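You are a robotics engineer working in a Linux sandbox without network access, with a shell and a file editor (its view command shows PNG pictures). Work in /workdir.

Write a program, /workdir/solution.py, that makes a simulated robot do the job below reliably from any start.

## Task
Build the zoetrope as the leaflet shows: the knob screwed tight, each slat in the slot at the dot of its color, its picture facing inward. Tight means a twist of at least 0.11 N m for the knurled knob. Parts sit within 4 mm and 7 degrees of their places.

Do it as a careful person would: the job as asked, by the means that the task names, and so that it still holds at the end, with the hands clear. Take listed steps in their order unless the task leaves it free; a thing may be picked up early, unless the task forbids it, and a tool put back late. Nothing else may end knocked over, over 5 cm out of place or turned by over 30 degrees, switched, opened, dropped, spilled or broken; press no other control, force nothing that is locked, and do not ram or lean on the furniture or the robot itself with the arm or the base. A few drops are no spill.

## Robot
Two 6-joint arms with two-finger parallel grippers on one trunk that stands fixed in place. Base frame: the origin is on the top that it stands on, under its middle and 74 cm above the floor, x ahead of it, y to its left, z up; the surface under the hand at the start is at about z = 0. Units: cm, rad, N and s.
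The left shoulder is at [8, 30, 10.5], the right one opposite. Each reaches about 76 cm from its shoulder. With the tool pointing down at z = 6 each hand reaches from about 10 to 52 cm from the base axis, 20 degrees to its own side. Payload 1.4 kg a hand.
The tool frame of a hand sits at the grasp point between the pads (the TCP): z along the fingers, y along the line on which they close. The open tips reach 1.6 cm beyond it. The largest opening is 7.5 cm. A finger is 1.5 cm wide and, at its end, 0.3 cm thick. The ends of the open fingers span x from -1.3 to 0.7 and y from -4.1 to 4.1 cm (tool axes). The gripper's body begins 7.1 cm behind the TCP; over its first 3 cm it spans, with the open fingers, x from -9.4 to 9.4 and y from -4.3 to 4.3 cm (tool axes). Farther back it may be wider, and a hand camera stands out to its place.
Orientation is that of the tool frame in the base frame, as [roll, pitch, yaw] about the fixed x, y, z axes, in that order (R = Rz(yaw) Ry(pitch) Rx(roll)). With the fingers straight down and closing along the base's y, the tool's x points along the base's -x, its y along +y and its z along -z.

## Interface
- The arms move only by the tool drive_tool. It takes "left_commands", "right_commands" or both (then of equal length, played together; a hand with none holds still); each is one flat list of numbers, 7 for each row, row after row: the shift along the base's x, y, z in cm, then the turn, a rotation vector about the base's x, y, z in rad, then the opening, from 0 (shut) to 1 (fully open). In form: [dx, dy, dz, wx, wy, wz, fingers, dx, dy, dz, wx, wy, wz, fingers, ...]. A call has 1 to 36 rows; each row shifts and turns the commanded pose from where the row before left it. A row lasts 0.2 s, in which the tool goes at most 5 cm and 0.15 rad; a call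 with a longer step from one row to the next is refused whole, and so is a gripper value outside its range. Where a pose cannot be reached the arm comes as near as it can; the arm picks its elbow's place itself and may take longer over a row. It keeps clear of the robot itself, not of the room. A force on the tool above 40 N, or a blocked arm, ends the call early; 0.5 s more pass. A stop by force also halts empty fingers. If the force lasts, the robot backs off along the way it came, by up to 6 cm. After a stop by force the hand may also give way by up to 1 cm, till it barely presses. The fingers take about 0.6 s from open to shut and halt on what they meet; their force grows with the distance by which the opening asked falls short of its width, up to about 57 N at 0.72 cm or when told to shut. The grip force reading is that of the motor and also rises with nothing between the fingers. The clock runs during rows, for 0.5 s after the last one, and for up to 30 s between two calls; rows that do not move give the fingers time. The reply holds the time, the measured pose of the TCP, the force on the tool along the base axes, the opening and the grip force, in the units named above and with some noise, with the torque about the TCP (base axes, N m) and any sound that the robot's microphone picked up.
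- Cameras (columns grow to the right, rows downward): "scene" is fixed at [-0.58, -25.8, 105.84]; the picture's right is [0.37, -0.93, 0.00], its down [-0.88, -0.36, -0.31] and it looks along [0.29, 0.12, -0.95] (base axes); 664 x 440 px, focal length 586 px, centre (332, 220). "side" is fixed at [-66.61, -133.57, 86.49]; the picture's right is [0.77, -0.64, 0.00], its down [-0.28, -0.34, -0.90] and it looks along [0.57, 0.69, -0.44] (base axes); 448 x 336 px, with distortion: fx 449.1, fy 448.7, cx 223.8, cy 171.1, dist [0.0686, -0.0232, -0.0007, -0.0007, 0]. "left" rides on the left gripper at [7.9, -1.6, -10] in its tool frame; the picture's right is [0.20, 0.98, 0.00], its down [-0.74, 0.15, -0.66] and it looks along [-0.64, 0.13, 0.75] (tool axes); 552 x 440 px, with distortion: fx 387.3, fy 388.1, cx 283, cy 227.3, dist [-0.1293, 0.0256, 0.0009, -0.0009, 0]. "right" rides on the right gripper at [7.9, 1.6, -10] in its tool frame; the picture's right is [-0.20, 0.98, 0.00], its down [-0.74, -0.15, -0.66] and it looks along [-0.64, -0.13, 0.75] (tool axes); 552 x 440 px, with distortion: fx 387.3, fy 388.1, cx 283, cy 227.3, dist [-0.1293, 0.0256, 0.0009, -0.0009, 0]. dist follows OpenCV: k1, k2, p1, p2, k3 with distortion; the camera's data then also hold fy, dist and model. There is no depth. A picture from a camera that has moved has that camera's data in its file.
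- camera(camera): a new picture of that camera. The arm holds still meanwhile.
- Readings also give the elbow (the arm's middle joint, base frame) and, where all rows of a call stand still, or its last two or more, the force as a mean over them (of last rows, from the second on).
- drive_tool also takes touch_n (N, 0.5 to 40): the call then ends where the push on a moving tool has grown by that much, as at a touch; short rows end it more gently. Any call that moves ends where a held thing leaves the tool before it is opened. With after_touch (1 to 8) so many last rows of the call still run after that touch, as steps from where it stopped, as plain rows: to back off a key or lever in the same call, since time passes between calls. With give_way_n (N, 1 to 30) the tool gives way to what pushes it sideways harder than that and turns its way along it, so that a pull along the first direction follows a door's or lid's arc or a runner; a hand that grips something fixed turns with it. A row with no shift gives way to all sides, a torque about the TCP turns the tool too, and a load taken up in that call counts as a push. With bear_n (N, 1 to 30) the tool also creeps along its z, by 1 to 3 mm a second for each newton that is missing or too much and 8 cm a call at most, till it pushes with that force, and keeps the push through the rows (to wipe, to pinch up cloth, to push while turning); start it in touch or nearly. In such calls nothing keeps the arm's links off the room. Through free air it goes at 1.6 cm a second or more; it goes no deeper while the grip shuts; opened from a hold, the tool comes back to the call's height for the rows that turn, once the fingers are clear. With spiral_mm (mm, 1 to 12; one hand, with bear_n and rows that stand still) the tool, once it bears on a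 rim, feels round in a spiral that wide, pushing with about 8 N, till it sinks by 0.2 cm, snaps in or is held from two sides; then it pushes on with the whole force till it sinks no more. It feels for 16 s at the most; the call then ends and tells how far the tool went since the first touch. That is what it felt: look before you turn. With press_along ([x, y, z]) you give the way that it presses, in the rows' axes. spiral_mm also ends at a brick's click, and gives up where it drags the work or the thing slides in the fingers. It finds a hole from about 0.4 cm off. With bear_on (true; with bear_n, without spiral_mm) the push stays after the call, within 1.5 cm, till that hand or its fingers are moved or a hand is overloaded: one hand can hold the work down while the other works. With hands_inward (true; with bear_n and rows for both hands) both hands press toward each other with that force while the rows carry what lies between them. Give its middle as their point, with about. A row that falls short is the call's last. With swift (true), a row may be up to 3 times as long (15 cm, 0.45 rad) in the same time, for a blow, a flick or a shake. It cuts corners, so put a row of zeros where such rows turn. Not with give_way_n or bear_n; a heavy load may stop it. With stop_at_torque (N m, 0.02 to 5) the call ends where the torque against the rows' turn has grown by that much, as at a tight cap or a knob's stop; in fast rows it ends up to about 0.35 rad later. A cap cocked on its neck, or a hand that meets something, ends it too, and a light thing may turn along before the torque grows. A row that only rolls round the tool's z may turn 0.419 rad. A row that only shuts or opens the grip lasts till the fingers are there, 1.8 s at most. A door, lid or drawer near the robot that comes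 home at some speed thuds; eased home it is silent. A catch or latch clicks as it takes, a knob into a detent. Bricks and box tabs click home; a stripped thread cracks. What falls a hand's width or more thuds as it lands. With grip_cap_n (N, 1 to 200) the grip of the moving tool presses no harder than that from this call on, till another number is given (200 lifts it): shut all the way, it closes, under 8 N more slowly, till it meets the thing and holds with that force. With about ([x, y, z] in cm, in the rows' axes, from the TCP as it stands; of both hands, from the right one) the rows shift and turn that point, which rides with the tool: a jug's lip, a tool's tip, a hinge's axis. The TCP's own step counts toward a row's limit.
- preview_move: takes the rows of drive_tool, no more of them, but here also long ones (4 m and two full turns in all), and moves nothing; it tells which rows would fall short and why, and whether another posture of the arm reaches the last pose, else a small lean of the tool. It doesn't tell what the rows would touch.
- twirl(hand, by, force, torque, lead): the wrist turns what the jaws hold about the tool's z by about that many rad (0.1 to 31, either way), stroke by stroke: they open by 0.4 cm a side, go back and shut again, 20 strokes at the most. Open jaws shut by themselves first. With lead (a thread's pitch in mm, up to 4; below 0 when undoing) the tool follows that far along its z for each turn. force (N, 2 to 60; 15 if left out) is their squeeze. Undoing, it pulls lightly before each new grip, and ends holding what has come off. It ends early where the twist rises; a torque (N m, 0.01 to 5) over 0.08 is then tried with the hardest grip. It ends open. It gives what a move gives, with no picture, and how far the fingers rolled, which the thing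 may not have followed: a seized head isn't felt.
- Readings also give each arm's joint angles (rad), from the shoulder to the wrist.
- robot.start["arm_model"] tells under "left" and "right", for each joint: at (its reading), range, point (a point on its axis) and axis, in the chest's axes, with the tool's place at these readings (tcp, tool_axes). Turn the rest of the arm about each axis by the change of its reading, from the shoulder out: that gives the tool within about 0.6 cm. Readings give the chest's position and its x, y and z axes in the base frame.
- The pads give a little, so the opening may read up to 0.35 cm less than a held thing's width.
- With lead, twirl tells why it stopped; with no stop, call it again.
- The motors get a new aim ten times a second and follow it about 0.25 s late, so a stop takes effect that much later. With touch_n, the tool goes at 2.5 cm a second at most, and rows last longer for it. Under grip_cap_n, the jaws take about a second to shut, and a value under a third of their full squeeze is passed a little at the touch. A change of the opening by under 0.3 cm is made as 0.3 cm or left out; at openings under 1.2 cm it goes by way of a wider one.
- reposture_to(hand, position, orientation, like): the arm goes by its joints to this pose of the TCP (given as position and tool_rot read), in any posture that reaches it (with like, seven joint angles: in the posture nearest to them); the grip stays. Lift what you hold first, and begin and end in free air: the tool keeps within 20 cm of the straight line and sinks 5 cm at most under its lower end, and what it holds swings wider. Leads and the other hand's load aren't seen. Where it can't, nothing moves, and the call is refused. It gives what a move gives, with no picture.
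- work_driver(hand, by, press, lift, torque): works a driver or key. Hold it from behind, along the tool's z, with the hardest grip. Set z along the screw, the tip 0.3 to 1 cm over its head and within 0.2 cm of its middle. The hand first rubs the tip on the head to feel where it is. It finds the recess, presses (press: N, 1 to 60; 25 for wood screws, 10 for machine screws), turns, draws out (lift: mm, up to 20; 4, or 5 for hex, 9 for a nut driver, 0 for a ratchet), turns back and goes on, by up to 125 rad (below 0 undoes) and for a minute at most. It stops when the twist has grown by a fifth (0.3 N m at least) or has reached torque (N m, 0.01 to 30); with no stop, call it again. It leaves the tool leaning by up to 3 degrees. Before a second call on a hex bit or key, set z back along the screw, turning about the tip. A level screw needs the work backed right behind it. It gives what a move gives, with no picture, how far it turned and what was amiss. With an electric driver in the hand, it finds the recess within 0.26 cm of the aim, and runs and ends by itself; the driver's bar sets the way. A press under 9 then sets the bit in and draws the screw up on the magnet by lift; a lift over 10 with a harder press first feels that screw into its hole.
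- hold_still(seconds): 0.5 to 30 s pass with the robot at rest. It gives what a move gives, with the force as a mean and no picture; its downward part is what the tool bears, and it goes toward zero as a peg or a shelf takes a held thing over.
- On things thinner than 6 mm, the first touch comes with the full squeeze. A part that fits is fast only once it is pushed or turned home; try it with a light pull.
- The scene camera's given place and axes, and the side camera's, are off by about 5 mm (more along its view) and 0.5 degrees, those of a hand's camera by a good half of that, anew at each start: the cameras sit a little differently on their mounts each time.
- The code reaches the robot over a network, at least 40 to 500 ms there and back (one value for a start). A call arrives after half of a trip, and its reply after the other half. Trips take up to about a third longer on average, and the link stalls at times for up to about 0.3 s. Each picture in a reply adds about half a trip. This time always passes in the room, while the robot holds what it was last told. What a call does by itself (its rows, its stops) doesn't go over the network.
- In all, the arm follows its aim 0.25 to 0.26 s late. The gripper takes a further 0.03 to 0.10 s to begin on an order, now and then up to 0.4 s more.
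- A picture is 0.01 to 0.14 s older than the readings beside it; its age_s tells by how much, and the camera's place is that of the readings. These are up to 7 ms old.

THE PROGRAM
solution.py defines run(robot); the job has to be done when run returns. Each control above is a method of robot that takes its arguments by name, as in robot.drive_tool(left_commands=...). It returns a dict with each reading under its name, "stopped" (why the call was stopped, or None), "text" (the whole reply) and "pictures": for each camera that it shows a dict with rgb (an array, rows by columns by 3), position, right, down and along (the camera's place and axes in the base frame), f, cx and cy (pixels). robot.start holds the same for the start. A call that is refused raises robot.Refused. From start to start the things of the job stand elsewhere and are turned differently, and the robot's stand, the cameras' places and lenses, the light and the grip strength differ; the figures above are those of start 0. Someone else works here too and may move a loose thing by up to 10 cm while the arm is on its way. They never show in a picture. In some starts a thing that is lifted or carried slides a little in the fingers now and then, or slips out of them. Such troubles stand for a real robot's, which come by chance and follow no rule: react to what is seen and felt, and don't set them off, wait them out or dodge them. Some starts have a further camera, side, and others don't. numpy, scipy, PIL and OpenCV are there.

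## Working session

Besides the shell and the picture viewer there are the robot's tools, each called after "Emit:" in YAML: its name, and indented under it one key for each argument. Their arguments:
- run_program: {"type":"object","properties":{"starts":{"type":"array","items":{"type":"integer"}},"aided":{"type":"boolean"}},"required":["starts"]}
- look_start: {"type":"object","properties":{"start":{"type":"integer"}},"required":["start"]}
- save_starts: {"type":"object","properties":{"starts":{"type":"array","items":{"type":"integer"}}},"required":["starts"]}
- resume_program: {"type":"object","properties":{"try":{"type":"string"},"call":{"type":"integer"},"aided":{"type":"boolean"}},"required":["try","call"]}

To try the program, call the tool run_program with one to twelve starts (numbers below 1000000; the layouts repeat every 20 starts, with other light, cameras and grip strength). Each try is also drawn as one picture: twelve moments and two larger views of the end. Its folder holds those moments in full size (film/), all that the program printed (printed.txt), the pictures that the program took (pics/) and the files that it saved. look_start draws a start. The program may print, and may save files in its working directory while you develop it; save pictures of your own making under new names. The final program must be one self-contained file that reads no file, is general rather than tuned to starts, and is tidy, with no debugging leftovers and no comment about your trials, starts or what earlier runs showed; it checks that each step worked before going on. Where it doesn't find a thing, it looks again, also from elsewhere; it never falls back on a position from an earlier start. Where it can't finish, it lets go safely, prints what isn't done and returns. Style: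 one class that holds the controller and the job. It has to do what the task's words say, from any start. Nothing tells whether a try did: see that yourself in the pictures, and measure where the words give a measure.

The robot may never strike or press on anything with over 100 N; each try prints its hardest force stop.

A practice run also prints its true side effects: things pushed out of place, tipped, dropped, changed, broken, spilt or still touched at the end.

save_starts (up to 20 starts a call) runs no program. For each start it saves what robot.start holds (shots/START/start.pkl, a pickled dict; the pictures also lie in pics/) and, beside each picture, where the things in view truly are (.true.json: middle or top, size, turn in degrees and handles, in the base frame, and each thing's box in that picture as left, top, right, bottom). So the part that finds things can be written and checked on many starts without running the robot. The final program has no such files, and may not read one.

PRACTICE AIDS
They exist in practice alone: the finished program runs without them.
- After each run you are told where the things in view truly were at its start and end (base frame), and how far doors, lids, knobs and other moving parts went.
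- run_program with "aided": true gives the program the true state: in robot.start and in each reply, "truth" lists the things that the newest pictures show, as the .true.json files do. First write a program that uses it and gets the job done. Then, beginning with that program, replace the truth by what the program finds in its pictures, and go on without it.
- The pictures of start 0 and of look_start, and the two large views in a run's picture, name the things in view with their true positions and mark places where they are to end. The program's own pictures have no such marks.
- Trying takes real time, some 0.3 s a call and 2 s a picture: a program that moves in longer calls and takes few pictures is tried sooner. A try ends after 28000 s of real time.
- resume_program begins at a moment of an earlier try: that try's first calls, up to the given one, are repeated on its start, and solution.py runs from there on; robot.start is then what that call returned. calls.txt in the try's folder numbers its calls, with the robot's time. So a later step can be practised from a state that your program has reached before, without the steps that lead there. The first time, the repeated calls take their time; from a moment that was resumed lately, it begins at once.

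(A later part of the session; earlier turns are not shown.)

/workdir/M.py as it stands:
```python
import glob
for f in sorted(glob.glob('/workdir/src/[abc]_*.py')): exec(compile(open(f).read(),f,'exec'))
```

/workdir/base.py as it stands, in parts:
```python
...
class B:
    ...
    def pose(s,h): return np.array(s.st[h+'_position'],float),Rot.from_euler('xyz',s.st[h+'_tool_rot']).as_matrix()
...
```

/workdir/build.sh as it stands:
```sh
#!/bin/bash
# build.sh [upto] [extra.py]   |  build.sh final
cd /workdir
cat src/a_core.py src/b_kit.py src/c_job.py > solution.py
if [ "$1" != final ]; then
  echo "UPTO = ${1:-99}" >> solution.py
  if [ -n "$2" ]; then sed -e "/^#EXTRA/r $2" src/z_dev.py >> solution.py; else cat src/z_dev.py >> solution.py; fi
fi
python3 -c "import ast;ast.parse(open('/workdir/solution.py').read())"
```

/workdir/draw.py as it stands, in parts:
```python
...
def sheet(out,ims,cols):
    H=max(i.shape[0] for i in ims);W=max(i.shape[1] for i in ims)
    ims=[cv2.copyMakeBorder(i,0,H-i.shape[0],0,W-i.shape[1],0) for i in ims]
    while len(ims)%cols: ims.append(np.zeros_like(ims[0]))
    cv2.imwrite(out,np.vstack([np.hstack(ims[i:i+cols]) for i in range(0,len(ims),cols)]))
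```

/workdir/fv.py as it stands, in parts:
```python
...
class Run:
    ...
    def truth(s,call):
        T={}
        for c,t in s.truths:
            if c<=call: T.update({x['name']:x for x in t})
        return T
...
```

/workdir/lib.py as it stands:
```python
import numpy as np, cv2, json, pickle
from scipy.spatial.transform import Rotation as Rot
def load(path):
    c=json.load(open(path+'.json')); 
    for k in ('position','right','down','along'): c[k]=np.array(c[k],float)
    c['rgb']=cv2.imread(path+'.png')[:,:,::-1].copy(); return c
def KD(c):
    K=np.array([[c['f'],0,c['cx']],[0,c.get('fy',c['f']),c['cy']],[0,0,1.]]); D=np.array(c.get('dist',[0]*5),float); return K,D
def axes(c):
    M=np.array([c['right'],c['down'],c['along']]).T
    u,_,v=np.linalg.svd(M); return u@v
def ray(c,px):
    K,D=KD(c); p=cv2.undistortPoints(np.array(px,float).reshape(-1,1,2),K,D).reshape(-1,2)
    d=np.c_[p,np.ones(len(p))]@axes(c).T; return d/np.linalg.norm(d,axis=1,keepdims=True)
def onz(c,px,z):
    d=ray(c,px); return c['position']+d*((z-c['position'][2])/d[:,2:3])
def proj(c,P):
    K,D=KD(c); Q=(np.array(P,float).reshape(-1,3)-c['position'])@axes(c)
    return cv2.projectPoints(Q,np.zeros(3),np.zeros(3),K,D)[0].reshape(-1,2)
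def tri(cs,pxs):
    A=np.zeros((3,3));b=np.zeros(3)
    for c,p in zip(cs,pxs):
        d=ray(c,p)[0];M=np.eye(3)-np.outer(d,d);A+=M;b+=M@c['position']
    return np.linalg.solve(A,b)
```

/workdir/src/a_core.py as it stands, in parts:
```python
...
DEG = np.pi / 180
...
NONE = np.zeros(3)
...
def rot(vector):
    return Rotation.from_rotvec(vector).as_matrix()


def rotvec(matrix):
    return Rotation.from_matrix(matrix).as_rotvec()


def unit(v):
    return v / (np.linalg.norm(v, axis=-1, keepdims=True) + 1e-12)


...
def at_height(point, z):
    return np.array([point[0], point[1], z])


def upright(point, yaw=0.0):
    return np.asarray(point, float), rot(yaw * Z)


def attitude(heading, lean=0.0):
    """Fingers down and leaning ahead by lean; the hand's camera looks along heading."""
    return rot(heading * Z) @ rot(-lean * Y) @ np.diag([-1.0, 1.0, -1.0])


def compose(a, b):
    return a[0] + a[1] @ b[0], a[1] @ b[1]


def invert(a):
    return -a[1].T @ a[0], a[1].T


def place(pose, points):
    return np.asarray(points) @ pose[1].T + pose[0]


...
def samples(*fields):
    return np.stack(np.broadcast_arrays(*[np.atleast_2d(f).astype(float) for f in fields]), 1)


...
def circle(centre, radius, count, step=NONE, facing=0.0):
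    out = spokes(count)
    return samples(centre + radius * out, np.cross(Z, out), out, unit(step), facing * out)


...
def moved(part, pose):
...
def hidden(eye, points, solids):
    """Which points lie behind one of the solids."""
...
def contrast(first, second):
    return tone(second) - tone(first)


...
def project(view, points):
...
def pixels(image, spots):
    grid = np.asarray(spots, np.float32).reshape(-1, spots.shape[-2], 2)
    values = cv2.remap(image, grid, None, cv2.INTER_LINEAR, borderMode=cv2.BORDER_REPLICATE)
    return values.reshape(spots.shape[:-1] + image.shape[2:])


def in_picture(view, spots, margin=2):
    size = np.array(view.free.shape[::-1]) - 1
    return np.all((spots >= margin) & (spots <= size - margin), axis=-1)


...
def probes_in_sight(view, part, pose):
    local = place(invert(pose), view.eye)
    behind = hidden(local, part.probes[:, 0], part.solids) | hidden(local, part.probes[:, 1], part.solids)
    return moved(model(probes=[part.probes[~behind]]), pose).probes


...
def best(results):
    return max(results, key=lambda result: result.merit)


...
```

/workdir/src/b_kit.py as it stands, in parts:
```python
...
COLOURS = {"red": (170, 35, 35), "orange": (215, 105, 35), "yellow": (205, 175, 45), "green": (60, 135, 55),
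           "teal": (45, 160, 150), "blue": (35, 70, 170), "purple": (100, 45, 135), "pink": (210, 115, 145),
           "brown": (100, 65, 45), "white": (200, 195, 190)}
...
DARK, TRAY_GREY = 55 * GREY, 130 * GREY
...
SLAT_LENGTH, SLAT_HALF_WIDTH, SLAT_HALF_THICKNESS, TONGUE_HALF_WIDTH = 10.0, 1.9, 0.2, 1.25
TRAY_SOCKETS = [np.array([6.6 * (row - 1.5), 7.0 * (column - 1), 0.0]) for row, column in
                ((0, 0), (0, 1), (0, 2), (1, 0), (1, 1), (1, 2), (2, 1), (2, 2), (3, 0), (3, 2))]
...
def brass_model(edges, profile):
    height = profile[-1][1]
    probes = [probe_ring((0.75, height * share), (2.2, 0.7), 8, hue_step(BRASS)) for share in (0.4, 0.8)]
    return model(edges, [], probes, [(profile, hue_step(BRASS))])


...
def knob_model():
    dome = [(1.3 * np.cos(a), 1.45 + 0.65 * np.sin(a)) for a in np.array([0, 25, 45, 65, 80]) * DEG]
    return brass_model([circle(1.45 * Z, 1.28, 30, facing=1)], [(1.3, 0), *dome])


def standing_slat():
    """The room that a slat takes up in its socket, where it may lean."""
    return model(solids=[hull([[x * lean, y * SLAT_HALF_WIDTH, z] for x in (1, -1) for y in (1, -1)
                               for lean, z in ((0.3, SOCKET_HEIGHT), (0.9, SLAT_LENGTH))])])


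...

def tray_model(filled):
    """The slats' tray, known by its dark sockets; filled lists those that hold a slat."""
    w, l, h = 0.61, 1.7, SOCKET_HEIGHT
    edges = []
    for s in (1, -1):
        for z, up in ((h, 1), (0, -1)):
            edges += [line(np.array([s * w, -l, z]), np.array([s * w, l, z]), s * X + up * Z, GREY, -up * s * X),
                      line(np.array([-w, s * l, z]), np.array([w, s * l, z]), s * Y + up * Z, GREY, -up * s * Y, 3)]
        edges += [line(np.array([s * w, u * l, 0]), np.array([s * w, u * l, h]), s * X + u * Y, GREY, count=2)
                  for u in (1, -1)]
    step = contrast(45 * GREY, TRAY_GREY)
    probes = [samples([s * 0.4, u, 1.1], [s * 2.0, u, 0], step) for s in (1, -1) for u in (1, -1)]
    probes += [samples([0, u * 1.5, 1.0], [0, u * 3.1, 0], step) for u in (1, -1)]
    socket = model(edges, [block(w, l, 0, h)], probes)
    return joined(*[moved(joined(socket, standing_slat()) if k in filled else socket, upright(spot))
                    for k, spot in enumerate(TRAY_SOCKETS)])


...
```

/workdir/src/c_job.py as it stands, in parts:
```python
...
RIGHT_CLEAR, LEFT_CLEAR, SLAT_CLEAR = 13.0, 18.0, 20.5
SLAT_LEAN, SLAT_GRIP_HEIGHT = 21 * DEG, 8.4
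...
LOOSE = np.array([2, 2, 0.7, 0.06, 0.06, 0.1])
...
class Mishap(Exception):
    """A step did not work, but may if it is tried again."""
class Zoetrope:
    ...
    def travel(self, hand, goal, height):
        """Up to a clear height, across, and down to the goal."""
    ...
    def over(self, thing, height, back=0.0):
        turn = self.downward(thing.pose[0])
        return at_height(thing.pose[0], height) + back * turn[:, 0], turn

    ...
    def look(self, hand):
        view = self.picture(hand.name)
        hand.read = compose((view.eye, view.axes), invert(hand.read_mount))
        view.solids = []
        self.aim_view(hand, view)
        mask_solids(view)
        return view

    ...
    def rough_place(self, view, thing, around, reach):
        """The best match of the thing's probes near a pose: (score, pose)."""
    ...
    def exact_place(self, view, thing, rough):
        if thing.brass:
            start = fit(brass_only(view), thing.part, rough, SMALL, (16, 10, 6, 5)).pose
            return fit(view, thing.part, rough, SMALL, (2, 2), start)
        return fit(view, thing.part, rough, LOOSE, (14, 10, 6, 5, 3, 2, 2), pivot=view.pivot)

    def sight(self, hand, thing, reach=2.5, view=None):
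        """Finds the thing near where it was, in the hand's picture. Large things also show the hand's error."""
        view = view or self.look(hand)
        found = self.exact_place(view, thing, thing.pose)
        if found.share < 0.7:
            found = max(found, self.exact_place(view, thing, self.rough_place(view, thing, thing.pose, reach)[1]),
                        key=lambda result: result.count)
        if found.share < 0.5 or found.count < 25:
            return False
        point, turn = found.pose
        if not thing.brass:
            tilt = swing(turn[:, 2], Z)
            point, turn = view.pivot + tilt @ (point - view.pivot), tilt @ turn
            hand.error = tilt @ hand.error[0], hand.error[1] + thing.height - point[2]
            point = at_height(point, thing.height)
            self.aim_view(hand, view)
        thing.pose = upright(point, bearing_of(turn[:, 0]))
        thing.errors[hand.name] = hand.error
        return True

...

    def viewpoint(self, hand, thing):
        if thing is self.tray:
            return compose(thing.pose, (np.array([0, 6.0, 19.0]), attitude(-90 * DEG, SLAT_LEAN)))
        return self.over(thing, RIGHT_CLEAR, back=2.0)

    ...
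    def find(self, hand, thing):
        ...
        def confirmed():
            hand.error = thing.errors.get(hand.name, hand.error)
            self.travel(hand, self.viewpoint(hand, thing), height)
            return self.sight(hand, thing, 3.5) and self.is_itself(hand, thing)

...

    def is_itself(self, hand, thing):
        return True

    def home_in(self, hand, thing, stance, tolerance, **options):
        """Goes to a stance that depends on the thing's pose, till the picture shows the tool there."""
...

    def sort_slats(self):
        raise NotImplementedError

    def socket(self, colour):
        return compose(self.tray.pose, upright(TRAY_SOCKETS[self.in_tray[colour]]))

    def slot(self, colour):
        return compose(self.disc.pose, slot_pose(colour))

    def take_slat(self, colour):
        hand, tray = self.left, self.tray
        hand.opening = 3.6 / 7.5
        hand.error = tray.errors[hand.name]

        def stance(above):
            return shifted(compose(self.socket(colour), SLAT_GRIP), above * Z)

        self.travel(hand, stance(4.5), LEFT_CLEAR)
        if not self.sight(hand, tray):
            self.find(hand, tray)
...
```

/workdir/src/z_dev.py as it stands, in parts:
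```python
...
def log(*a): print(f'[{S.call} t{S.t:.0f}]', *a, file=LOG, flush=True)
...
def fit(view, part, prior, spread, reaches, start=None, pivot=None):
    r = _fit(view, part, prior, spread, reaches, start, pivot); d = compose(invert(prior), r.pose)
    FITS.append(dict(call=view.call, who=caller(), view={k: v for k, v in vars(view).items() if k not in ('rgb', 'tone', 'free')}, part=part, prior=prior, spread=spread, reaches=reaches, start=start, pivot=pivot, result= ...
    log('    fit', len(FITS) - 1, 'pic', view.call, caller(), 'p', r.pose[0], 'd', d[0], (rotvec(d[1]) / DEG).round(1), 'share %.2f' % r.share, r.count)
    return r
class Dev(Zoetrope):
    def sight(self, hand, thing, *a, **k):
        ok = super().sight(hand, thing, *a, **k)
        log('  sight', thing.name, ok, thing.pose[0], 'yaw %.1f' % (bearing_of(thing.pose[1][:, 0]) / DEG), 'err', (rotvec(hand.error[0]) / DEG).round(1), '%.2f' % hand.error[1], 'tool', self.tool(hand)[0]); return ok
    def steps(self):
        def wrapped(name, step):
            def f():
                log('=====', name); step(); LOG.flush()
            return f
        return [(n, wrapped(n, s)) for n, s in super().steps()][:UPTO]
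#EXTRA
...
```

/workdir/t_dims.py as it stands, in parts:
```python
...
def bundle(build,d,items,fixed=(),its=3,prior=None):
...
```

```bash
cd /workdir && python3 - <<'EOF'
s=open('src/b_kit.py').read()
s=s.replace('''    dome = [(1.3 * np.cos(a), 1.45 + 0.65 * np.sin(a)) for a in np.array([0, 25, 45, 65, 80]) * DEG]
    return brass_model([circle(1.45 * Z, 1.28, 30, facing=1)], [(1.3, 0), *dome])''','''    dome = [(1.26 * np.cos(a), 1.42 + 0.63 * np.sin(a)) for a in np.array([0, 25, 45, 65, 80]) * DEG]
    return brass_model([circle(1.42 * Z, 1.25, 30, facing=1)], [(1.26, 0), *dome])''')
s=s.replace('''def tray_model(filled):''','''def colour_match(view, pose, grey, leans):
    """For each colour, how well it fits the slat that stands at this pose with one of these leans."""
    t, w = SLAT_HALF_THICKNESS, SLAT_HALF_WIDTH
    paint = np.concatenate([samples([[0, y, SLAT_LENGTH] for y in np.linspace(-1.5, 1.5, 5)], Z),
                            *[samples([[0, s * w, z] for z in np.linspace(2, 9.6, 9)], s * Y) for s in (1, -1)],
                            *[samples([[s * t, y, z] for y in (-1.3, 1.3) for z in (7.9, 8.6, 9.3)], s * X) for s in (1, -1)]])
    expected = contrast(TRAY_GREY, list(COLOURS.values()))
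    scores = []
    for lean in leans:
        leaning = compose(pose, (NONE, rot(lean * Y)))
        points = place(leaning, paint[:, 0])
        spots = project(view, points)
        seen = (unit(view.eye - points) * (paint[:, 1] @ leaning[1].T)).sum(1) > 0.15
        seen &= in_picture(view, spots) & ~hidden(view.eye, points, view.solids)
        error = (pixels(view.tone, spots) - grey)[seen, None] - expected
        error -= 0.7 * error.mean(2, keepdims=True)
        scores.append(np.exp(-(error ** 2).sum(2) / 0.15).sum(0) / (seen.sum() + 3))
    return np.max(scores, axis=0)


def tray_model(filled):''')
open('src/b_kit.py','w').write(s)
s=open('src/c_job.py').read()
s=s.replace('''        return fit(view, thing.part, rough, LOOSE, (14, 10, 6, 5, 3, 2, 2), pivot=view.pivot)
''','''        point, turn = fit(view, thing.part, rough, LOOSE, (14, 10, 6, 5), pivot=view.pivot).pose
        ahead = unit(at_height(point - view.eye, 0))
        tilts = [a * np.cross(Z, ahead) for a in (0, 0.022, -0.022, 0.045, -0.045)] + [0.03 * ahead, -0.03 * ahead]
        return best(fit(view, thing.part, rough, LOOSE, (4, 3, 2, 2), (point, rot(tilt) @ turn), view.pivot) for tilt in tilts)
''')
s=s.replace('''            found = max(found, self.exact_place(view, thing, self.rough_place(view, thing, thing.pose, reach)[1]),
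                        key=lambda result: result.count)
''','''            found = best([found, self.exact_place(view, thing, self.rough_place(view, thing, thing.pose, reach)[1])])
''')
s=s.replace('''        point, turn = found.pose
        if not thing.brass:''','''        point, turn = found.pose
        if thing.brass:
            twin = self.knob if thing is self.bearing else self.bearing
            if self.exact_place(view, twin, upright(at_height(point, thing.height))).share > found.share:
                return False
        else:''')
s=s.replace('''return self.sight(hand, thing, 3.5) and self.is_itself(hand, thing)''','''return self.sight(hand, thing, 3.5)''')
s=s.replace('''    def is_itself(self, hand, thing):
        return True

''','')
s=s.replace('''    def viewpoint(self, hand, thing):
        if thing is self.tray:
            return compose(thing.pose, (np.array([0, 6.0, 19.0]), attitude(-90 * DEG, SLAT_LEAN)))
        return self.over(thing, RIGHT_CLEAR, back=2.0)''','''    def viewpoint(self, thing, aside=0.0):
        if thing is self.tray:
            return compose(thing.pose, (np.array([aside, 11.0, 17.0]), attitude(-90 * DEG - aside * 3 * DEG, 8 * DEG)))
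        return self.over(thing, RIGHT_CLEAR, back=2.0)''')
s=s.replace("self.viewpoint(hand, thing)","self.viewpoint(thing)")
s=s.replace('''    def sort_slats(self):
        raise NotImplementedError
''','''    def sort_slats(self):
        """Tells which colour stands in which socket of the tray."""
        hand, tray = self.left, self.tray
        scores = np.zeros((len(TRAY_SOCKETS), len(COLOURS)))
        for aside in (5, -7):
            self.travel(hand, self.viewpoint(tray, aside), LEFT_CLEAR)
            view = self.look(hand)
            if not self.sight(hand, tray, view=view):
                raise Mishap("the slat tray is not where it was")
            sockets = [compose(tray.pose, upright(spot)) for spot in TRAY_SOCKETS]
            grey = np.median(pixels(view.tone, project(view, probes_in_sight(view, tray.part, tray.pose)[:, 1])), axis=0)
            fingers = view.solids
            for k, socket in enumerate(sockets):
                view.solids = fingers + [moved(standing_slat(), other).solids[0] for other in sockets if other is not socket]
                scores[k] += colour_match(view, socket, grey, np.linspace(-7, 7, 21) * DEG)
        colours = linear_sum_assignment(-scores)[1]
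        self.in_tray = {list(COLOURS)[colour]: k for k, colour in enumerate(colours)}
        return scores
''')
open('src/c_job.py','w').write(s)
s=open('src/z_dev.py').read()
s=s.replace('''    log('    fit',''','''    if tuple(reaches) not in ((4, 3, 2, 2), (14, 10, 6, 5), (16, 10, 6, 5), (20, 14, 10, 6, 5)): log('    fit',''')
s=s.replace("    FITS.append(dict(","    r.index = len(FITS); FITS.append(dict(")
s=s.replace('''class Dev(Zoetrope):
''','''class Dev(Zoetrope):
    def exact_place(self, view, thing, rough):
        r = super().exact_place(view, thing, rough); d = compose(invert(rough), r.pose)
        if not thing.brass: log('    fit', r.index, 'pic', view.call, thing.name, 'p', r.pose[0], 'd', d[0], (rotvec(d[1]) / DEG).round(1), 'share %.2f' % r.share, r.count, 'merit %.0f' % r.merit)
        return r
    def sort_slats(self):
        sc = super().sort_slats(); want = ['teal','pink','yellow','purple','red','white','green','brown','blue','orange']
        log('SORT', [self.in_tray[c] for c in want] == list(range(10)), '\\n', sc[:, [list(COLOURS).index(c) for c in want]])
''')
open('src/z_dev.py','w').write(s)
EOF
./build.sh 6
```

```text
(no output)
```

Emit:
run_program:
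  starts: [0,1,2,4]
  aided: true

```text
start 0: the program ran to its end; ended at 68 s after 51 calls; force stops 0; side effects: none; picture: runs/010_start0/film.png
truly, at the start (base frame, cm): zoetrope foot middle [26.3, -18.4, 4.6], turned -7.0 degrees; brass bearing middle [20.0, -38.1, 1.1], turned 88.0 degrees; slotted disc middle [33.3, -43.6, 1.9], turned -92.0 degrees; red slat middle [26.4, 14.5, 5.4], turned -90.0 degrees; orange slat middle [39.6, 21.5, 5.4], turned -90.0 degrees; yellow slat middle [19.8, 21.5, 5.4], turned -90.0 degrees; green slat middle [33.0, 14.5, 5.4], turned -90.0 degrees; teal slat middle [19.8, 7.5, 5.4], turned -90.0 degrees; blue slat middle [39.6, 7.5, 5.4], turned -90.0 degrees; purple slat middle [26.4, 7.5, 5.4], turned -90.0 degrees; pink slat middle [19.8, 14.5, 5.4], turned -90.0 degrees; brown slat middle [33.0, 21.5, 5.4], turned -90.0 degrees; white slat middle [26.4, 21.5, 5.4], turned -90.0 degrees; knurled knob middle [19.6, -48.1, 1.5], turned 88.0 degrees; green audio plug middle [39.1, 33.4, 1.1], turned 90.0 degrees; green audio plug middle [34.1, 31.0, 1.1], turned 90.0 degrees
truly, at the end (base frame, cm): zoetrope foot middle [20.0, -6.4, 4.6], turned -7.0 degrees; brass bearing middle [20.0, -38.1, 1.1], turned 88.0 degrees; slotted disc middle [33.3, -43.6, 1.9], turned -92.0 degrees; red slat middle [26.4, 14.5, 5.4], turned -90.0 degrees; orange slat middle [39.6, 21.5, 5.4], turned -90.0 degrees; yellow slat middle [19.8, 21.5, 5.4], turned -90.0 degrees; green slat middle [33.0, 14.5, 5.4], turned -90.0 degrees; teal slat middle [19.8, 7.5, 5.4], turned -90.0 degrees; blue slat middle [39.6, 7.5, 5.4], turned -90.0 degrees; purple slat middle [26.4, 7.5, 5.4], turned -90.0 degrees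; pink slat middle [19.8, 14.5, 5.4], turned -90.0 degrees; brown slat middle [33.0, 21.5, 5.4], turned -90.0 degrees; white slat middle [26.4, 21.5, 5.4], turned -90.0 degrees; knurled knob middle [19.6, -48.1, 1.5], turned 88.0 degrees; zoetrope tray middle [29.3, -43.4, 0.6], turned -92.0 degrees; black power lead middle [26.1, -62.0, 0.6]
EXC <run_path>.Mishap: the bearing is not where it was

start 1: the program ran to its end; ended at 155 s after 66 calls; force stops 0; side effects: zo foot is still touched; zo bearing is still touched; picture: runs/010_start1/film.png
truly, at the start (base frame, cm): zoetrope foot middle [41.3, -28.0, 4.6], turned 85.0 degrees; brass bearing middle [25.7, -44.9, 1.1], turned 88.0 degrees; slotted disc middle [39.1, -50.3, 1.9], turned -92.0 degrees; red slat middle [31.4, 9.5, 5.4], turned -90.0 degrees; orange slat middle [44.6, 16.5, 5.4], turned -90.0 degrees; yellow slat middle [24.8, 16.5, 5.4], turned -90.0 degrees; green slat middle [38.0, 9.5, 5.4], turned -90.0 degrees; teal slat middle [24.8, 2.5, 5.4], turned -90.0 degrees; blue slat middle [44.6, 2.5, 5.4], turned -90.0 degrees; purple slat middle [31.4, 2.5, 5.4], turned -90.0 degrees; pink slat middle [24.8, 9.5, 5.4], turned -90.0 degrees; brown slat middle [38.0, 16.5, 5.4], turned -90.0 degrees; white slat middle [31.4, 16.5, 5.4], turned -90.0 degrees; knurled knob middle [25.4, -54.9, 1.5], turned 88.0 degrees; red audio plug middle [39.1, 30.4, 1.1], turned 90.0 degrees; green audio plug middle [39.1, 26.0, 1.1], turned 90.0 degrees
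truly, at the end (base frame, cm): zoetrope foot middle [20.2, -13.7, 4.6], turned 84.0 degrees; brass bearing middle [20.2, -13.7, 4.4], turned 172.0 degrees; slotted disc middle [39.1, -50.3, 1.9], turned -92.0 degrees; red slat middle [31.4, 9.5, 5.4], turned -90.0 degrees; orange slat middle [44.6, 16.5, 5.4], turned -90.0 degrees; yellow slat middle [24.8, 16.5, 5.4], turned -90.0 degrees; green slat middle [38.0, 9.5, 5.4], turned -90.0 degrees; teal slat middle [24.8, 2.5, 5.4], turned -90.0 degrees; blue slat middle [44.6, 2.5, 5.4], turned -90.0 degrees; purple slat middle [31.4, 2.5, 5.4], turned -90.0 degrees; pink slat middle [24.8, 9.5, 5.4], turned -90.0 degrees; brown slat middle [38.0, 16.5, 5.4], turned -90.0 degrees; white slat middle [31.4, 16.5, 5.4], turned -90.0 degrees; knurled knob middle [25.4, -54.9, 1.5], turned 88.0 degrees; yellow audio lead middle [31.1, 40.6, 0.6]; blue audio lead middle [31.1, 36.2, 0.6]
EXC <run_path>.Mishap: a part doesn't go onto the spindle

start 2: the program ran to its end; ended at 84 s after 55 calls; force stops 0; side effects: none; picture: runs/010_start2/film.png
truly, at the start (base frame, cm): zoetrope foot middle [35.3, -14.6, 4.6], turned 22.0 degrees; brass bearing middle [25.0, -43.6, 1.1], turned 94.0 degrees; slotted disc middle [38.8, -47.7, 1.9], turned -86.0 degrees; red slat middle [31.4, 9.6, 5.4], turned -94.0 degrees; orange slat middle [45.0, 15.7, 5.4], turned -94.0 degrees; yellow slat middle [25.3, 17.0, 5.4], turned -94.0 degrees; green slat middle [38.0, 9.2, 5.4], turned -94.0 degrees; teal slat middle [24.3, 3.1, 5.4], turned -94.0 degrees; blue slat middle [44.1, 1.7, 5.4], turned -94.0 degrees; purple slat middle [30.9, 2.6, 5.4], turned -94.0 degrees; pink slat middle [24.8,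 10.1, 5.4], turned -94.0 degrees; brown slat middle [38.5, 16.1, 5.4], turned -94.0 degrees; white slat middle [31.9, 16.6, 5.4], turned -94.0 degrees; knurled knob middle [25.6, -53.6, 1.5], turned 94.0 degrees; red audio plug middle [39.1, 30.4, 1.1], turned 90.0 degrees; green audio plug middle [39.1, 26.0, 1.1], turned 90.0 degrees
truly, at the end (base frame, cm): zoetrope foot middle [20.3, -12.5, 4.6], turned 22.0 degrees; brass bearing middle [25.0, -43.6, 1.1], turned 94.0 degrees; slotted disc middle [38.8, -47.7, 1.9], turned -86.0 degrees; red slat middle [31.4, 9.6, 5.4], turned -94.0 degrees; orange slat middle [45.0, 15.7, 5.4], turned -94.0 degrees; yellow slat middle [25.3, 17.0, 5.4], turned -94.0 degrees; green slat middle [38.0, 9.2, 5.4], turned -94.0 degrees; teal slat middle [24.3, 3.1, 5.4], turned -94.0 degrees; blue slat middle [44.1, 1.7, 5.4], turned -94.0 degrees; purple slat middle [30.9, 2.6, 5.4], turned -94.0 degrees; pink slat middle [24.8, 10.1, 5.4], turned -94.0 degrees; brown slat middle [38.5, 16.1, 5.4], turned -94.0 degrees; white slat middle [31.9, 16.6, 5.4], turned -94.0 degrees; knurled knob middle [25.6, -53.6, 1.5], turned 94.0 degrees; zoetrope tray middle [34.8, -47.9, 0.6], turned -86.0 degrees; black power lead middle [31.1, -67.0, 0.6]
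EXC <run_path>.Mishap: the bearing is not where it was

start 4: the program ran to its end; ended at 104 s after 72 calls; force stops 0; side effects: none; picture: runs/010_start4/film.png
truly, at the start (base frame, cm): zoetrope foot middle [23.9, -9.3, 4.6], turned 8.0 degrees; brass bearing middle [20.0, -35.6, 1.1], turned 79.0 degrees; slotted disc middle [32.2, -43.2, 1.9], turned -101.0 degrees; red slat middle [25.1, 15.3, 5.4], turned -90.0 degrees; orange slat middle [38.3, 22.3, 5.4], turned -90.0 degrees; yellow slat middle [18.5, 22.3, 5.4], turned -90.0 degrees; green slat middle [31.7, 15.3, 5.4], turned -90.0 degrees; teal slat middle [18.5, 8.3, 5.4], turned -90.0 degrees; blue slat middle [38.3, 8.3, 5.4], turned -90.0 degrees; purple slat middle [25.1, 8.3, 5.4], turned -90.0 degrees; pink slat middle [18.5, 15.3, 5.4], turned -90.0 degrees; brown slat middle [31.7, 22.3, 5.4], turned -90.0 degrees; white slat middle [25.1, 22.3, 5.4], turned -90.0 degrees; knurled knob middle [18.0, -45.4, 1.5], turned 79.0 degrees; green audio plug middle [39.1, 33.4, 1.1], turned 90.0 degrees; green audio plug middle [34.1, 31.0, 1.1], turned 90.0 degrees
truly, at the end (base frame, cm): zoetrope foot middle [20.5, -7.4, 4.6], turned 8.0 degrees; brass bearing middle [20.0, -35.6, 1.1], turned 79.0 degrees; slotted disc middle [32.2, -43.2, 1.9], turned -101.0 degrees; red slat middle [25.1, 15.3, 5.4], turned -90.0 degrees; orange slat middle [38.3, 22.3, 5.4], turned -90.0 degrees; yellow slat middle [18.5, 22.3, 5.4], turned -90.0 degrees; green slat middle [31.7, 15.3, 5.4], turned -90.0 degrees; teal slat middle [18.5, 8.3, 5.4], turned -90.0 degrees; blue slat middle [38.3, 8.3, 5.4], turned -90.0 degrees; purple slat middle [25.1, 8.3, 5.4], turned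 -90.0 degrees; pink slat middle [18.5, 15.3, 5.4], turned -90.0 degrees; brown slat middle [31.7, 22.3, 5.4], turned -90.0 degrees; white slat middle [25.1, 22.3, 5.4], turned -90.0 degrees; knurled knob middle [18.0, -45.4, 1.5], turned 79.0 degrees; zoetrope tray middle [28.3, -42.4, 0.6], turned -101.0 degrees; yellow audio plug middle [34.1, 44.2, 1.1], turned 90.0 degrees
EXC <run_path>.Mishap: the bearing was not found
```

```bash
cd /workdir && for s in 0 1 2 4; do grep -A10 SORT runs/010_start$s/log.txt | python3 -c "
import sys,re,numpy as np
t=sys.stdin.read(); a=np.array(re.findall(r'\d\.\d*',t.split('\n',1)[1]),float).reshape(10,10); d=np.diag(a); print(t.split()[3],d,(a-np.diag(d)).max(1))"; grep -E "sight slat|slat tray p" runs/010_start$s/log.txt | cut -c1-150; done; sed -n '/mounting the bearing/,$p' runs/010_start0/log.txt | cut -c1-170 | head -20;  sed -n '/mounting the bearing/,$p' runs/010_start1/log.txt | cut -c1-200 | head -60
```

```text
True [0.05 0.76 1.13 0.71 0.46 1.52 1.23 1.17 0.52 1.01] [0.17 1.07 1.16 1.5  0.91 0.57 1.34 1.19 1.25 1.14]
[7 t12]     fit 6 pic 7 slat tray p [29.2  15.46 -0.05] d [ 0.81  0.66 -0.45] [ 2.1  1.  -0. ] share 0.92 99 merit 89
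[7 t12]   sight slat tray True [29.51 14.82  0.4 ] yaw -0.0 err [-2.1 -1.   0. ] 0.04 tool [28.22 25.74 17.47]
[9 t14]     fit 15 pic 9 slat tray p [29.5  14.8   0.36] d [-0.01 -0.02 -0.04] [0.  0.1 0. ] share 0.95 118 merit 99
[9 t14]   sight slat tray True [29.52 14.8   0.4 ] yaw -0.0 err [-2.1 -1.1 -0. ] 0.08 tool [34.65 25.87 17.4 ]
[11 t16]     fit 24 pic 11 slat tray p [29.6  14.84  0.46] d [0.09 0.05 0.06] [ 0.1 -0.3  0. ] share 0.89 101 merit 84
[11 t16]   sight slat tray True [29.52 14.82  0.4 ] yaw 0.0 err [-2.2 -0.8  0. ] 0.05 tool [22.48 25.8  17.43]
True [0.   0.8  1.22 0.64 0.49 1.55 1.19 1.23 0.53 1.09] [0.   1.15 0.93 1.52 1.01 0.63 1.31 1.18 1.28 1.15]
[7 t14]     fit 3 pic 7 slat tray p [33.74  9.4   0.22] d [-0.72  0.2  -0.18] [ 0.2  1.1 -4.7] share 0.90 103 merit 92
[7 t14]   sight slat tray True [34.08  9.33  0.4 ] yaw -4.7 err [-0.2 -1.1  0. ] 0.15 tool [34.53 20.12 17.62]
[9 t16]     fit 11 pic 9 slat tray p [34.22  9.71  0.32] d [ 0.11  0.4  -0.08] [ 0.  -0.2  0.2] share 0.93 113 merit 100
[9 t16]   sight slat tray True [34.17  9.71  0.4 ] yaw -4.5 err [-0.2 -0.9  0. ] 0.21 tool [39.86 19.94 17.39]
[11 t19]     fit 25 pic 11 slat tray p [33.91  8.98  0.48] d [-0.2  -0.75  0.08] [ 0.2  0.2 -0.2] share 0.93 106 merit 93
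[11 t19]   sight slat tray True [33.97  8.93  0.4 ] yaw -4.7 err [-0.4 -1.1  0. ] 0.07 tool [28.11 21.18 17.21]
True [0.   0.83 1.28 0.73 0.52 1.54 1.26 1.3  0.63 1.  ] [0.   1.15 1.12 1.17 0.88 0.6  1.23 1.13 1.21 1.07]
[7 t13]     fit 6 pic 7 slat tray p [34.5   8.83  0.19] d [-0.    0.69 -0.21] [ 0.7 -0.9 -2. ] share 0.54 70 merit 45
[7 t13]     fit 17 pic 7 slat tray p [34.6   9.68  0.17] d [ 0.27 -0.88 -0.23] [ 1.3 -0.6  2.1] share 0.94 120 merit 106
[7 t13]   sight slat tray True [34.36  9.32  0.4 ] yaw -5.9 err [-1.2  0.8  0. ] 0.02 tool [35.36 18.97 17.55]
[9 t15]     fit 22 pic 9 slat tray p [34.4   9.57  0.37] d [ 0.01  0.25 -0.03] [ 0.2 -0.   0.3] share 0.95 114 merit 101
[9 t15]   sight slat tray True [34.38  9.51  0.4 ] yaw -5.7 err [-1.4  0.8 -0. ] 0.01 tool [40.38 19.62 17.52]
[11 t18]     fit 32 pic 11 slat tray p [34.37  9.14  0.46] d [ 0.03 -0.36  0.06] [-0.1  0.  -0.1] share 0.93 103 merit 86
[11 t18]   sight slat tray True [34.38  9.19  0.4 ] yaw -5.8 err [-1.2  0.8 -0. ] -0.02 tool [28.62 21.15 17.34]
True [0.06 0.82 1.02 0.82 0.46 1.49 1.16 1.25 0.54 0.99] [0.17 1.04 1.2  1.25 0.94 0.58 1.37 1.19 1.25 1.21]
[7 t13]     fit 9 pic 7 slat tray p [28.54 15.03  0.43] d [-0.21  0.93  0.03] [-0.3 -1.5 -2.2] share 0.91 121 merit 106
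[7 t13]   sight slat tray True [28.1  15.12  0.4 ] yaw -2.2 err [0.3 1.5 0. ] 0.01 tool [28.88 25.09 17.45]
[9 t15]     fit 11 pic 9 slat tray p [28.17 15.35  0.35] d [ 0.06  0.23 -0.05] [ 0.2 -0.2  0. ] share 0.93 114 merit 101
[9 t15]   sight slat tray True [28.11 15.3   0.4 ] yaw -2.2 err [ 0.1  1.7 -0. ] 0.01 tool [33.56 25.86 17.36]
[11 t18]     fit 21 pic 11 slat tray p [27.97 14.83  0.41] d [-0.13 -0.47  0.01] [ 0.   0.1 -0. ] share 0.94 107 merit 84
[11 t18]   sight slat tray True [28.   14.82  0.4 ] yaw -2.2 err [ 0.1  1.6 -0. ] -0.02 tool [21.5  26.59 17.38]
[31 t43] ===== mounting the bearing
[33 t48]  r travel<confirmed<find 17 d [ 13.5  -32.69  -0.07] p [31.74, -40.48, 13.29] F [-1.5, 0.2, -1.1] o 3.96   
[34 t48]     fit 89 pic 34 disc p [ 33.36 -42.97   0.69] d [ 0.57 -0.97 -0.28] [ 1.7  0.1 -3.3] share 0.97 454 merit 360
[34 t48]   sight disc True [ 33.36 -43.34   0.97] yaw -3.3 err [-1.  -2.2  0. ] 0.06 tool [ 31.63 -40.55  13.36]
[36 t51]  r travel<confirmed<find 8 d [-12.26  -3.71  -0.36] p [19.56, -44.22, 12.96] F [0.0, -0.4, -0.5] o 4.76   
[37 t51]     fit 91 pic 37 sight<sight<confirmed p [ 20.03 -47.22   0.81] d [ 0.49 -0.97  0.41] [ 0.2  0.  -0. ] share 0.80 52
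[37 t51]     fit 93 pic 37 sight<sight<confirmed p [ 20.02 -47.3    0.64] d [-0.02 -0.08  0.24] [-0.3 -0.3 -0. ] share 0.87 52
[37 t51]   sight bearing False [ 19.54 -46.25   0.4 ] yaw 0.0 err [-1.  -2.2  0. ] 0.06 tool [ 19.39 -44.27  13.07]
[39 t53]  r travel<confirmed<find 3 d [ 0.72 -1.38 -0.06] p [20.11, -45.54, 12.83] F [-1.0, 0.7, -0.7] o 4.76   
[40 t53]     fit 95 pic 40 sight<sight<confirmed p [ 20.02 -47.26   0.8 ] d [-0.22  0.39  0.4 ] [ 0.4 -0.1 -0. ] share 0.80 52
[40 t53]     fit 97 pic 40 sight<sight<confirmed p [ 20.01 -47.34   0.58] d [-0.01 -0.08  0.18] [ 0.6 -0.1 -0. ] share 0.88 52
[40 t53]   sight bearing False [ 20.24 -47.65   0.4 ] yaw 0.0 err [-1.  -2.2  0. ] 0.06 tool [ 19.9  -45.54  12.93]
[41 t55]  r travel<confirmed<find 8 d [14.79 -0.63  0.07] p [34.84, -46.0, 12.86] F [-1.7, 0.5, -0.7] o 4.76   
[42 t55]     fit 99 pic 42 sight<sight<confirmed p [ 35.12 -48.48   0.42] d [-0.37 -0.48  0.02] [-0.  -0.1 -0. ] share 0.42 27
[42 t55]     fit 101 pic 42 sight<sight<confirmed p [ 34.92 -48.61   0.43] d [ 0.13 -0.61  0.03] [0.2 0.  0. ] share 0.40 26
[42 t55]   sight bearing False [ 35.49 -48.     0.4 ] yaw 0.0 err [-1.  -2.2  0. ] 0.06 tool [ 34.7  -46.06  12.94]
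[43 t60]  r travel<survey_views<find 19 d [-10.69  28.68   7.06] p [24.3, -17.3, 19.98] F [-0.9, -0.7, -0.2] o 4.76   
[46 t64]  r travel<confirmed<find 16 d [ -5.71 -17.67  -7.04] p [18.54, -35.15, 12.99] F [-0.9, 0.5, -0.1] o 4.76   
[47 t64]     fit 103 pic 47 sight<sight<confirmed p [ 20.02 -37.49   0.79] d [ 0.48 -0.79  0.39] [ 0.2 -0.  -0. ] share 0.88 57
[47 t64]     fit 105 pic 47 sight<sight<confirmed p [ 20.06 -37.6    0.52] d [ 0.04 -0.1   0.12] [ 0.3  0.2 -0. ] share 0.93 56
[29 t51] ===== mounting the bearing
[31 t58]  r travel<confirmed<find 19 d [ 20.35 -34.91   0.01] p [38.16, -48.17, 12.87] F [-2.6, 1.4, 0.3] o 3.98   
[32 t58]     fit 68 pic 32 disc p [ 39.52 -50.06   0.38] d [ 0.51 -0.06 -0.59] [-6.4  9.3 -0.5] share 0.25 112 merit 37
[32 t58]     fit 78 pic 32 disc p [ 39.13 -51.83   1.17] d [-0.08  0.07  0.2 ] [-3.6 -0.5  1.2] share 0.96 464 merit 344
[32 t58]   sight disc True [ 39.09 -51.07   0.97] yaw -4.8 err [ 1.3  1.1 -0. ] 0.03 tool [ 38.23 -48.32  12.93]
[34 t61]  r travel<confirmed<find 8 d [-13.08  -4.08   0.07] p [25.23, -52.17, 13.07] F [0.8, -1.2, 1.1] o 4.78   
[35 t61]     fit 83 pic 35 sight<sight<confirmed p [ 25.19 -55.32   0.41] d [-0.07 -0.92  0.01] [ 0.1 -0.1  0. ] share 0.57 37
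[35 t61]     fit 85 pic 35 sight<sight<confirmed p [ 25.19 -56.12   0.67] d [0.28 0.38 0.27] [ 0.2  0.2 -0. ] share 0.82 53
[35 t61]     fit 87 pic 35 sight<sight<confirmed p [ 25.16 -56.22   0.49] d [-0.03 -0.1   0.09] [ 0.3 -0.1 -0. ] share 0.88 52
[35 t61]   sight bearing False [ 25.26 -54.4    0.4 ] yaw 0.0 err [ 1.3  1.1 -0. ] 0.03 tool [ 25.26 -52.33  13.11]
[36 t63]  r travel<confirmed<find 6 d [-0.26  9.38 -0.11] p [24.87, -42.82, 12.87] F [1.2, -1.0, 0.7] o 4.78   
[37 t63]     fit 89 pic 37 sight<sight<confirmed p [ 25.74 -45.66   0.83] d [ 0.13 -0.81  0.43] [ 0.2 -0.1 -0. ] share 0.86 56
[37 t63]     fit 91 pic 37 sight<sight<confirmed p [ 25.76 -45.81   0.48] d [ 0.03 -0.15  0.08] [ 0.5  0.4 -0. ] share 0.93 54
[37 t63]   sight bearing False [ 25.61 -44.85   0.4 ] yaw 0.0 err [ 1.3  1.1 -0. ] 0.03 tool [ 24.93 -42.95  12.91]
[39 t66]  r travel<confirmed<find 7 d [ -0.05 -11.2    0.09] p [24.83, -54.04, 13.0] F [-1.2, 2.2, -1.0] o 4.78   
[40 t66]     fit 93 pic 40 sight<sight<confirmed p [ 25.18 -56.16   0.73] d [ 0.27 -0.01  0.33] [ 0.1  0.2 -0. ] share 0.71 46
[40 t66]     fit 95 pic 40 sight<sight<confirmed p [ 25.15 -56.25   0.54] d [-0.04 -0.08  0.14] [ 0.3 -0.1 -0. ] share 0.76 45
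[40 t66]   sight bearing False [ 24.91 -56.15   0.4 ] yaw 0.0 err [ 1.3  1.1 -0. ] 0.03 tool [ 24.87 -54.25  13.01]
[41 t69]  r travel<confirmed<find 7 d [ 0.19 10.27 -0.01] p [24.93, -43.82, 12.97] F [0.8, -0.9, 0.7] o 4.78   
[42 t69]     fit 97 pic 42 sight<sight<confirmed p [ 25.72 -45.83   0.72] d [0.11 0.07 0.32] [ 0.2  0.  -0. ] share 0.88 57
[42 t69]     fit 99 pic 42 sight<sight<confirmed p [ 25.73 -45.91   0.47] d [ 0.01 -0.09  0.07] [ 0.7  0.2 -0. ] share 0.93 54
[42 t69]   sight bearing False [ 25.61 -45.9    0.4 ] yaw 0.0 err [ 1.3  1.1 -0. ] 0.03 tool [ 24.99 -43.98  13.02]
[43 t74]  r travel<survey_views<find 20 d [-0.96 26.6   6.98] p [23.96, -17.16, 20.01] F [0.6, -0.3, 0.5] o 4.78   
[46 t80]  r travel<confirmed<find 20 d [  1.2  -35.27  -7.06] p [25.32, -52.43, 12.98] F [-1.0, 0.4, -0.1] o 4.78   
[47 t80]     fit 101 pic 47 sight<sight<confirmed p [ 25.22 -54.62   0.38] d [-0.04 -0.22 -0.02] [ 0.1 -0.   0. ] share 0.37 24
[47 t80]     fit 103 pic 47 sight<sight<confirmed p [ 25.14 -56.11   0.71] d [0.23 0.39 0.31] [ 0.2  0.1 -0. ] share 0.75 49
[47 t80]     fit 105 pic 47 sight<sight<confirmed p [ 25.12 -56.24   0.47] d [-0.02 -0.12  0.07] [ 0.1  0.1 -0. ] share 0.78 46
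[47 t80]   sight bearing False [ 25.26 -54.4    0.4 ] yaw 0.0 err [ 1.3  1.1 -0. ] 0.03 tool [ 25.35 -52.61  13.02]
[48 t82]  r travel<confirmed<find 7 d [-0.38 10.   -0.02] p [24.91, -42.52, 12.97] F [0.9, -0.7, -0.1] o 4.78   
[49 t82]     fit 107 pic 49 sight<sight<confirmed p [ 25.71 -45.66   0.78] d [ 0.1  -1.16  0.38] [ 0.2  0.2 -0. ] share 0.91 59
[49 t82]     fit 109 pic 49 sight<sight<confirmed p [ 25.73 -45.8    0.46] d [ 0.02 -0.13  0.06] [ 0.4  0.4 -0. ] share 0.90 52
[49 t82]   sight bearing True [ 25.71 -45.66   0.78] yaw 0.0 err [ 1.3  1.1 -0. ] 0.03 tool [ 24.97 -42.68  13.  ]
[50 t84]  r home_in<pick<mount_bearing 4 d [ 0.74 -2.99 -8.2 ] p [25.63, -45.48, 4.9] F [0.7, 1.8, 0.6] o 4.78   
[51 t84]     fit 111 pic 51 sight<sight<home_in p [ 25.69 -45.72   0.86] d [-0.02 -0.05  0.08] [-0.2  0.1 -0. ] share 0.97 63
[51 t84]     fit 113 pic 51 sight<sight<home_in p [ 25.72 -46.02   0.28] d [ 0.03 -0.31 -0.12] [1. 0. 0.] share 0.93 55
[51 t84]   sight bearing True [ 25.69 -45.72   0.86] yaw 0.0 err [ 1.3  1.1 -0. ] 0.03 tool [ 25.69 -45.63   4.94]
[52 t86]  r home_in<pick<mount_bearing 2 d [-0.   -0.08 -2.64] p [25.59, -45.55, 2.19] F [-2.1, 2.6, -0.4] o 4.78 {'touch_n': 12}  
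[53 t86]     fit 115 pic 53 sight<sight<home_in p [ 25.63 -45.74   0.76] d [-0.06 -0.02 -0.1 ] [-0.  -0.1 -0. ] share 0.95 62
[53 t86]     fit 117 pic 53 sight<sight<home_in p [ 25.66 -46.11   0.18] d [ 0.03 -0.37 -0.22] [0.9 0.2 0. ] share 0.78 45
[53 t86]   sight bearing True [ 25.63 -45.74   0.76] yaw 0.0 err [ 1.3  1.1 -0. ] 0.03 tool [ 25.64 -45.72   2.25]
[54 t88]  r fingers<grasp<pick 3 d [0. 0. 0.] p [25.62, -45.58, 2.19] F [-0.3, -0.3, -0.1] o 2.47   
[55 t90]  r rise<mount_bearing<f 2 d [0.   0.   2.78] p [25.66, -45.59, 4.86] F [0.1, -0.2, -0.9] o 2.47   
[56 t90]     fit 119 pic 56 held_pose<mount_bearing<f p [ 25.76 -45.79   3.35] d [ 0.02  0.13 -0.06] [-0.2 -0.1 -0. ] share 0.85 53
[57 t95]  r travel<line_up<mount_bearing 21 d [-6.07 32.76  7.35] p [19.6, -12.78, 12.24] F [0.3, 0.2, 0.3] o 2.5   
[58 t95]     fit 121 pic 58 held_pose<mount_bearing<f p [ 19.57 -12.72  10.77] d [-0.    0.05  0.05] [ 0.4 -0.1  0. ] share 0.87 55
[58 t95]     fit 129 pic 58 foot p [ 19.74 -12.97  -0.02] d [ 0.05  0.   -0.02] [-0.3  0.  -0. ] share 0.89 149 merit 104
[58 t95]   sight foot True [ 19.75 -12.91   0.  ] yaw 0.0 err [-2.1  0.9 -0. ] 0.05 tool [ 19.59 -12.75  12.26]
[59 t96]  r mount_bearing<f<<module> 1 d [ 0.16 -0.19 -1.19] p [19.75, -12.93, 11.01] F [0.1, 1.5, -0.6] o 2.5   
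[60 t96]     fit 131 pic 60 held_pose<mount_bearing<f p [ 19.73 -12.9    9.61] d [-0.    0.01  0.01] [ 0.4 -0.1  0. ] share 0.81 51
[60 t96]     fit 136 pic 60 foot p [ 19.8  -12.94   0.03] d [ 0.06 -0.03  0.03] [ 0.1 -0.1 -0. ] share 0.94 136 merit 102
[60 t96]   sight foot True [ 19.78 -12.97   0.  ] yaw 0.0 err [-2.2  1.  -0. ] 0.02 tool [ 19.76 -12.92  11.04]
[61 t100]  r lower<mount_bearing<f 14 d [ 0.    0.   -6.58] p [19.52, -12.95, 5.29] F [-1.3, -1.9, 0.1] o 2.5 {'touch_n': 8} ["stopped in row 14 (right hand): the force on the tool changed by as much 
[62 t118]  r lower<mount_bearing<f 2 d [0. 0. 0.] p [19.35, -13.2, 5.34] F [2.1, 5.0, 12.8] o 2.5 {'bear_n': 8, 'spiral_mm': 6} ['the right tool went since the first touch: [-0.02, -0.05, 0.05]'] 
[63 t119]  r lower<mount_bearing<f 2 d [ 0.    0.   -0.91] p [19.48, -12.96, 5.42] F [0.6, 0.0, 5.2] o 2.5 {'touch_n': 8} ["stopped in row 2 (right hand): the force on the tool changed by as much as w
[64 t136]  r lower<mount_bearing<f 2 d [0. 0. 0.] p [19.71, -13.3, 5.4] F [-2.4, 7.9, 11.6] o 2.5 {'bear_n': 8, 'spiral_mm': 6} ['the right tool went since the first touch: [0.05, -0.06, 0.05]'] 
[65 t137]  r lower<mount_bearing<f 2 d [ 0.    0.   -0.98] p [19.65, -13.15, 5.49] F [-1.5, 1.0, 2.4] o 2.5 {'touch_n': 8} ["stopped in row 2 (right hand): the force on the tool changed by as much as 
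[66 t155]  r lower<mount_bearing<f 2 d [0. 0. 0.] p [19.87, -13.32, 5.46] F [-2.1, 6.8, 13.0] o 2.52 {'bear_n': 8, 'spiral_mm': 6} ['the right tool went since the first touch: [0.08, -0.03, 0.06]'] 
[66 t155] Traceback (most recent call last):
  File "solution.py", line 1194, in run
    job = Dev(Spy(robot)); job.run()
```

```bash
cd /workdir && cat > t_brass.py <<'EOF'
from fv import *
def brass_items(runs):
    out=[]
    for r in runs:
        R=Run(r); seen=set(); T0=R.truth(0)
        for i,f in enumerate(R.fits):
            if f['reaches']==(2,2) and f['who'].startswith('sight') and f['call'] not in seen and f['result'].share>.65:
                seen.add(f['call']); p=f['result'].pose[0]; d={n:np.linalg.norm(p[:2]-T0[n]['centre'][:2]) for n in('brass bearing','knurled knob')}; n=min(d,key=d.get)
                if d[n]<3: out.append((r,i,n,R.view(i),upright(at_height(p,.4)),f['result'].pose))
    return out
if __name__=='__main__':
    from t_dims import bundle,bearing,knob
    I=brass_items([f'010_start{s}' for s in(0,1,2,4)]+['009'])
    for name,build,d,fx in(('brass bearing',bearing,dict(r=1.28,h=1.42,c=.055,hole=.52),('c',)),('knurled knob',knob,dict(r=1.3,h=1.45,top=2.1,p=1.),('p',))):
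        it=[(x[3],x[4],[1,1,.1,.02,.02,.01],None) for x in I if x[2]==name]; rs=bundle(build,d,it,fixed=fx,its=4)
        print([(round(i[0].pivot[2]),round(r.pose[0][2],2),round(r.share,2)) for i,r in zip(it,rs)])
    ims=[]
    for name in('brass bearing','knurled knob'):
        for x in [x for x in I if x[2]==name][::2][:10]:
            c=project(x[3],x[5][0]+.7*Z); h=int(900/np.linalg.norm(x[3].eye-x[5][0])); im=cv2.getRectSubPix(x[3].rgb,(2*h,2*h),tuple(c)).astype(np.uint8)[::-1,::-1,::-1]; ims.append(cv2.resize(im,(170,170),interpolation=cv2.INTER_CUBIC))
        while len(ims)%10: ims.append(ims[0]*0)
    sheet('v/a.png',ims,10)
EOF
python3 t_brass.py 2>&1 | sed 's/np.float64//g'
```

```text
{'r': 1.281, 'h': 1.476, 'c': 0.055, 'hole': 0.524} [0.006 0.027 0.005] 0.9
{'r': 1.282, 'h': 1.498, 'c': 0.055, 'hole': 0.526} [0.006 0.025 0.005] 0.9
{'r': 1.284, 'h': 1.505, 'c': 0.055, 'hole': 0.527} [0.006 0.025 0.005] 0.9
{'r': 1.285, 'h': 1.507, 'c': 0.055, 'hole': 0.527} [0.006 0.025 0.005] 0.89
[(13, (0.4), (0.93)), (13, (0.4), (0.9)), (13, (0.39), (0.95)), (13, (0.4), (0.85)), (5, (0.37), (0.95)), (2, (0.33), (0.88)), (13, (0.42), (0.86)), (13, (0.41), (0.9)), (13, (0.42), (0.88)), (13, (0.42), (0.85)), (13, (0.42), (0.88)), (13, (0.42), (0.9)), (13, (0.42), (0.9))]
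{'r': 1.304, 'h': 1.385, 'top': 2.063, 'p': 1.0} [0.004 0.022 0.038] 0.92
{'r': 1.31, 'h': 1.33, 'top': 2.025, 'p': 1.0} [0.004 0.021 0.036] 0.94
{'r': 1.317, 'h': 1.277, 'top': 1.979, 'p': 1.0} [0.004 0.021 0.037] 0.95
{'r': 1.324, 'h': 1.233, 'top': 1.944, 'p': 1.0} [0.004 0.02  0.037] 0.95
[(13, (0.4), (0.97)), (13, (0.4), (0.93)), (13, (0.42), (0.97)), (5, (0.45), (0.96)), (13, (0.39), (0.97)), (13, (0.41), (0.98)), (13, (0.4), (0.95)), (13, (0.38), (0.95)), (13, (0.39), (0.96)), (13, (0.39), (0.95)), (5, (0.44), (0.98)), (13, (0.41), (0.96)), (13, (0.4), (0.95)), (13, (0.42), (0.89)), (13, (0.41), (0.91)), (13, (0.39), (0.95)), (13, (0.41), (0.96)), (13, (0.38), (0.96)), (5, (0.49), (0.98)), (2, (0.47), (0.93))]
```

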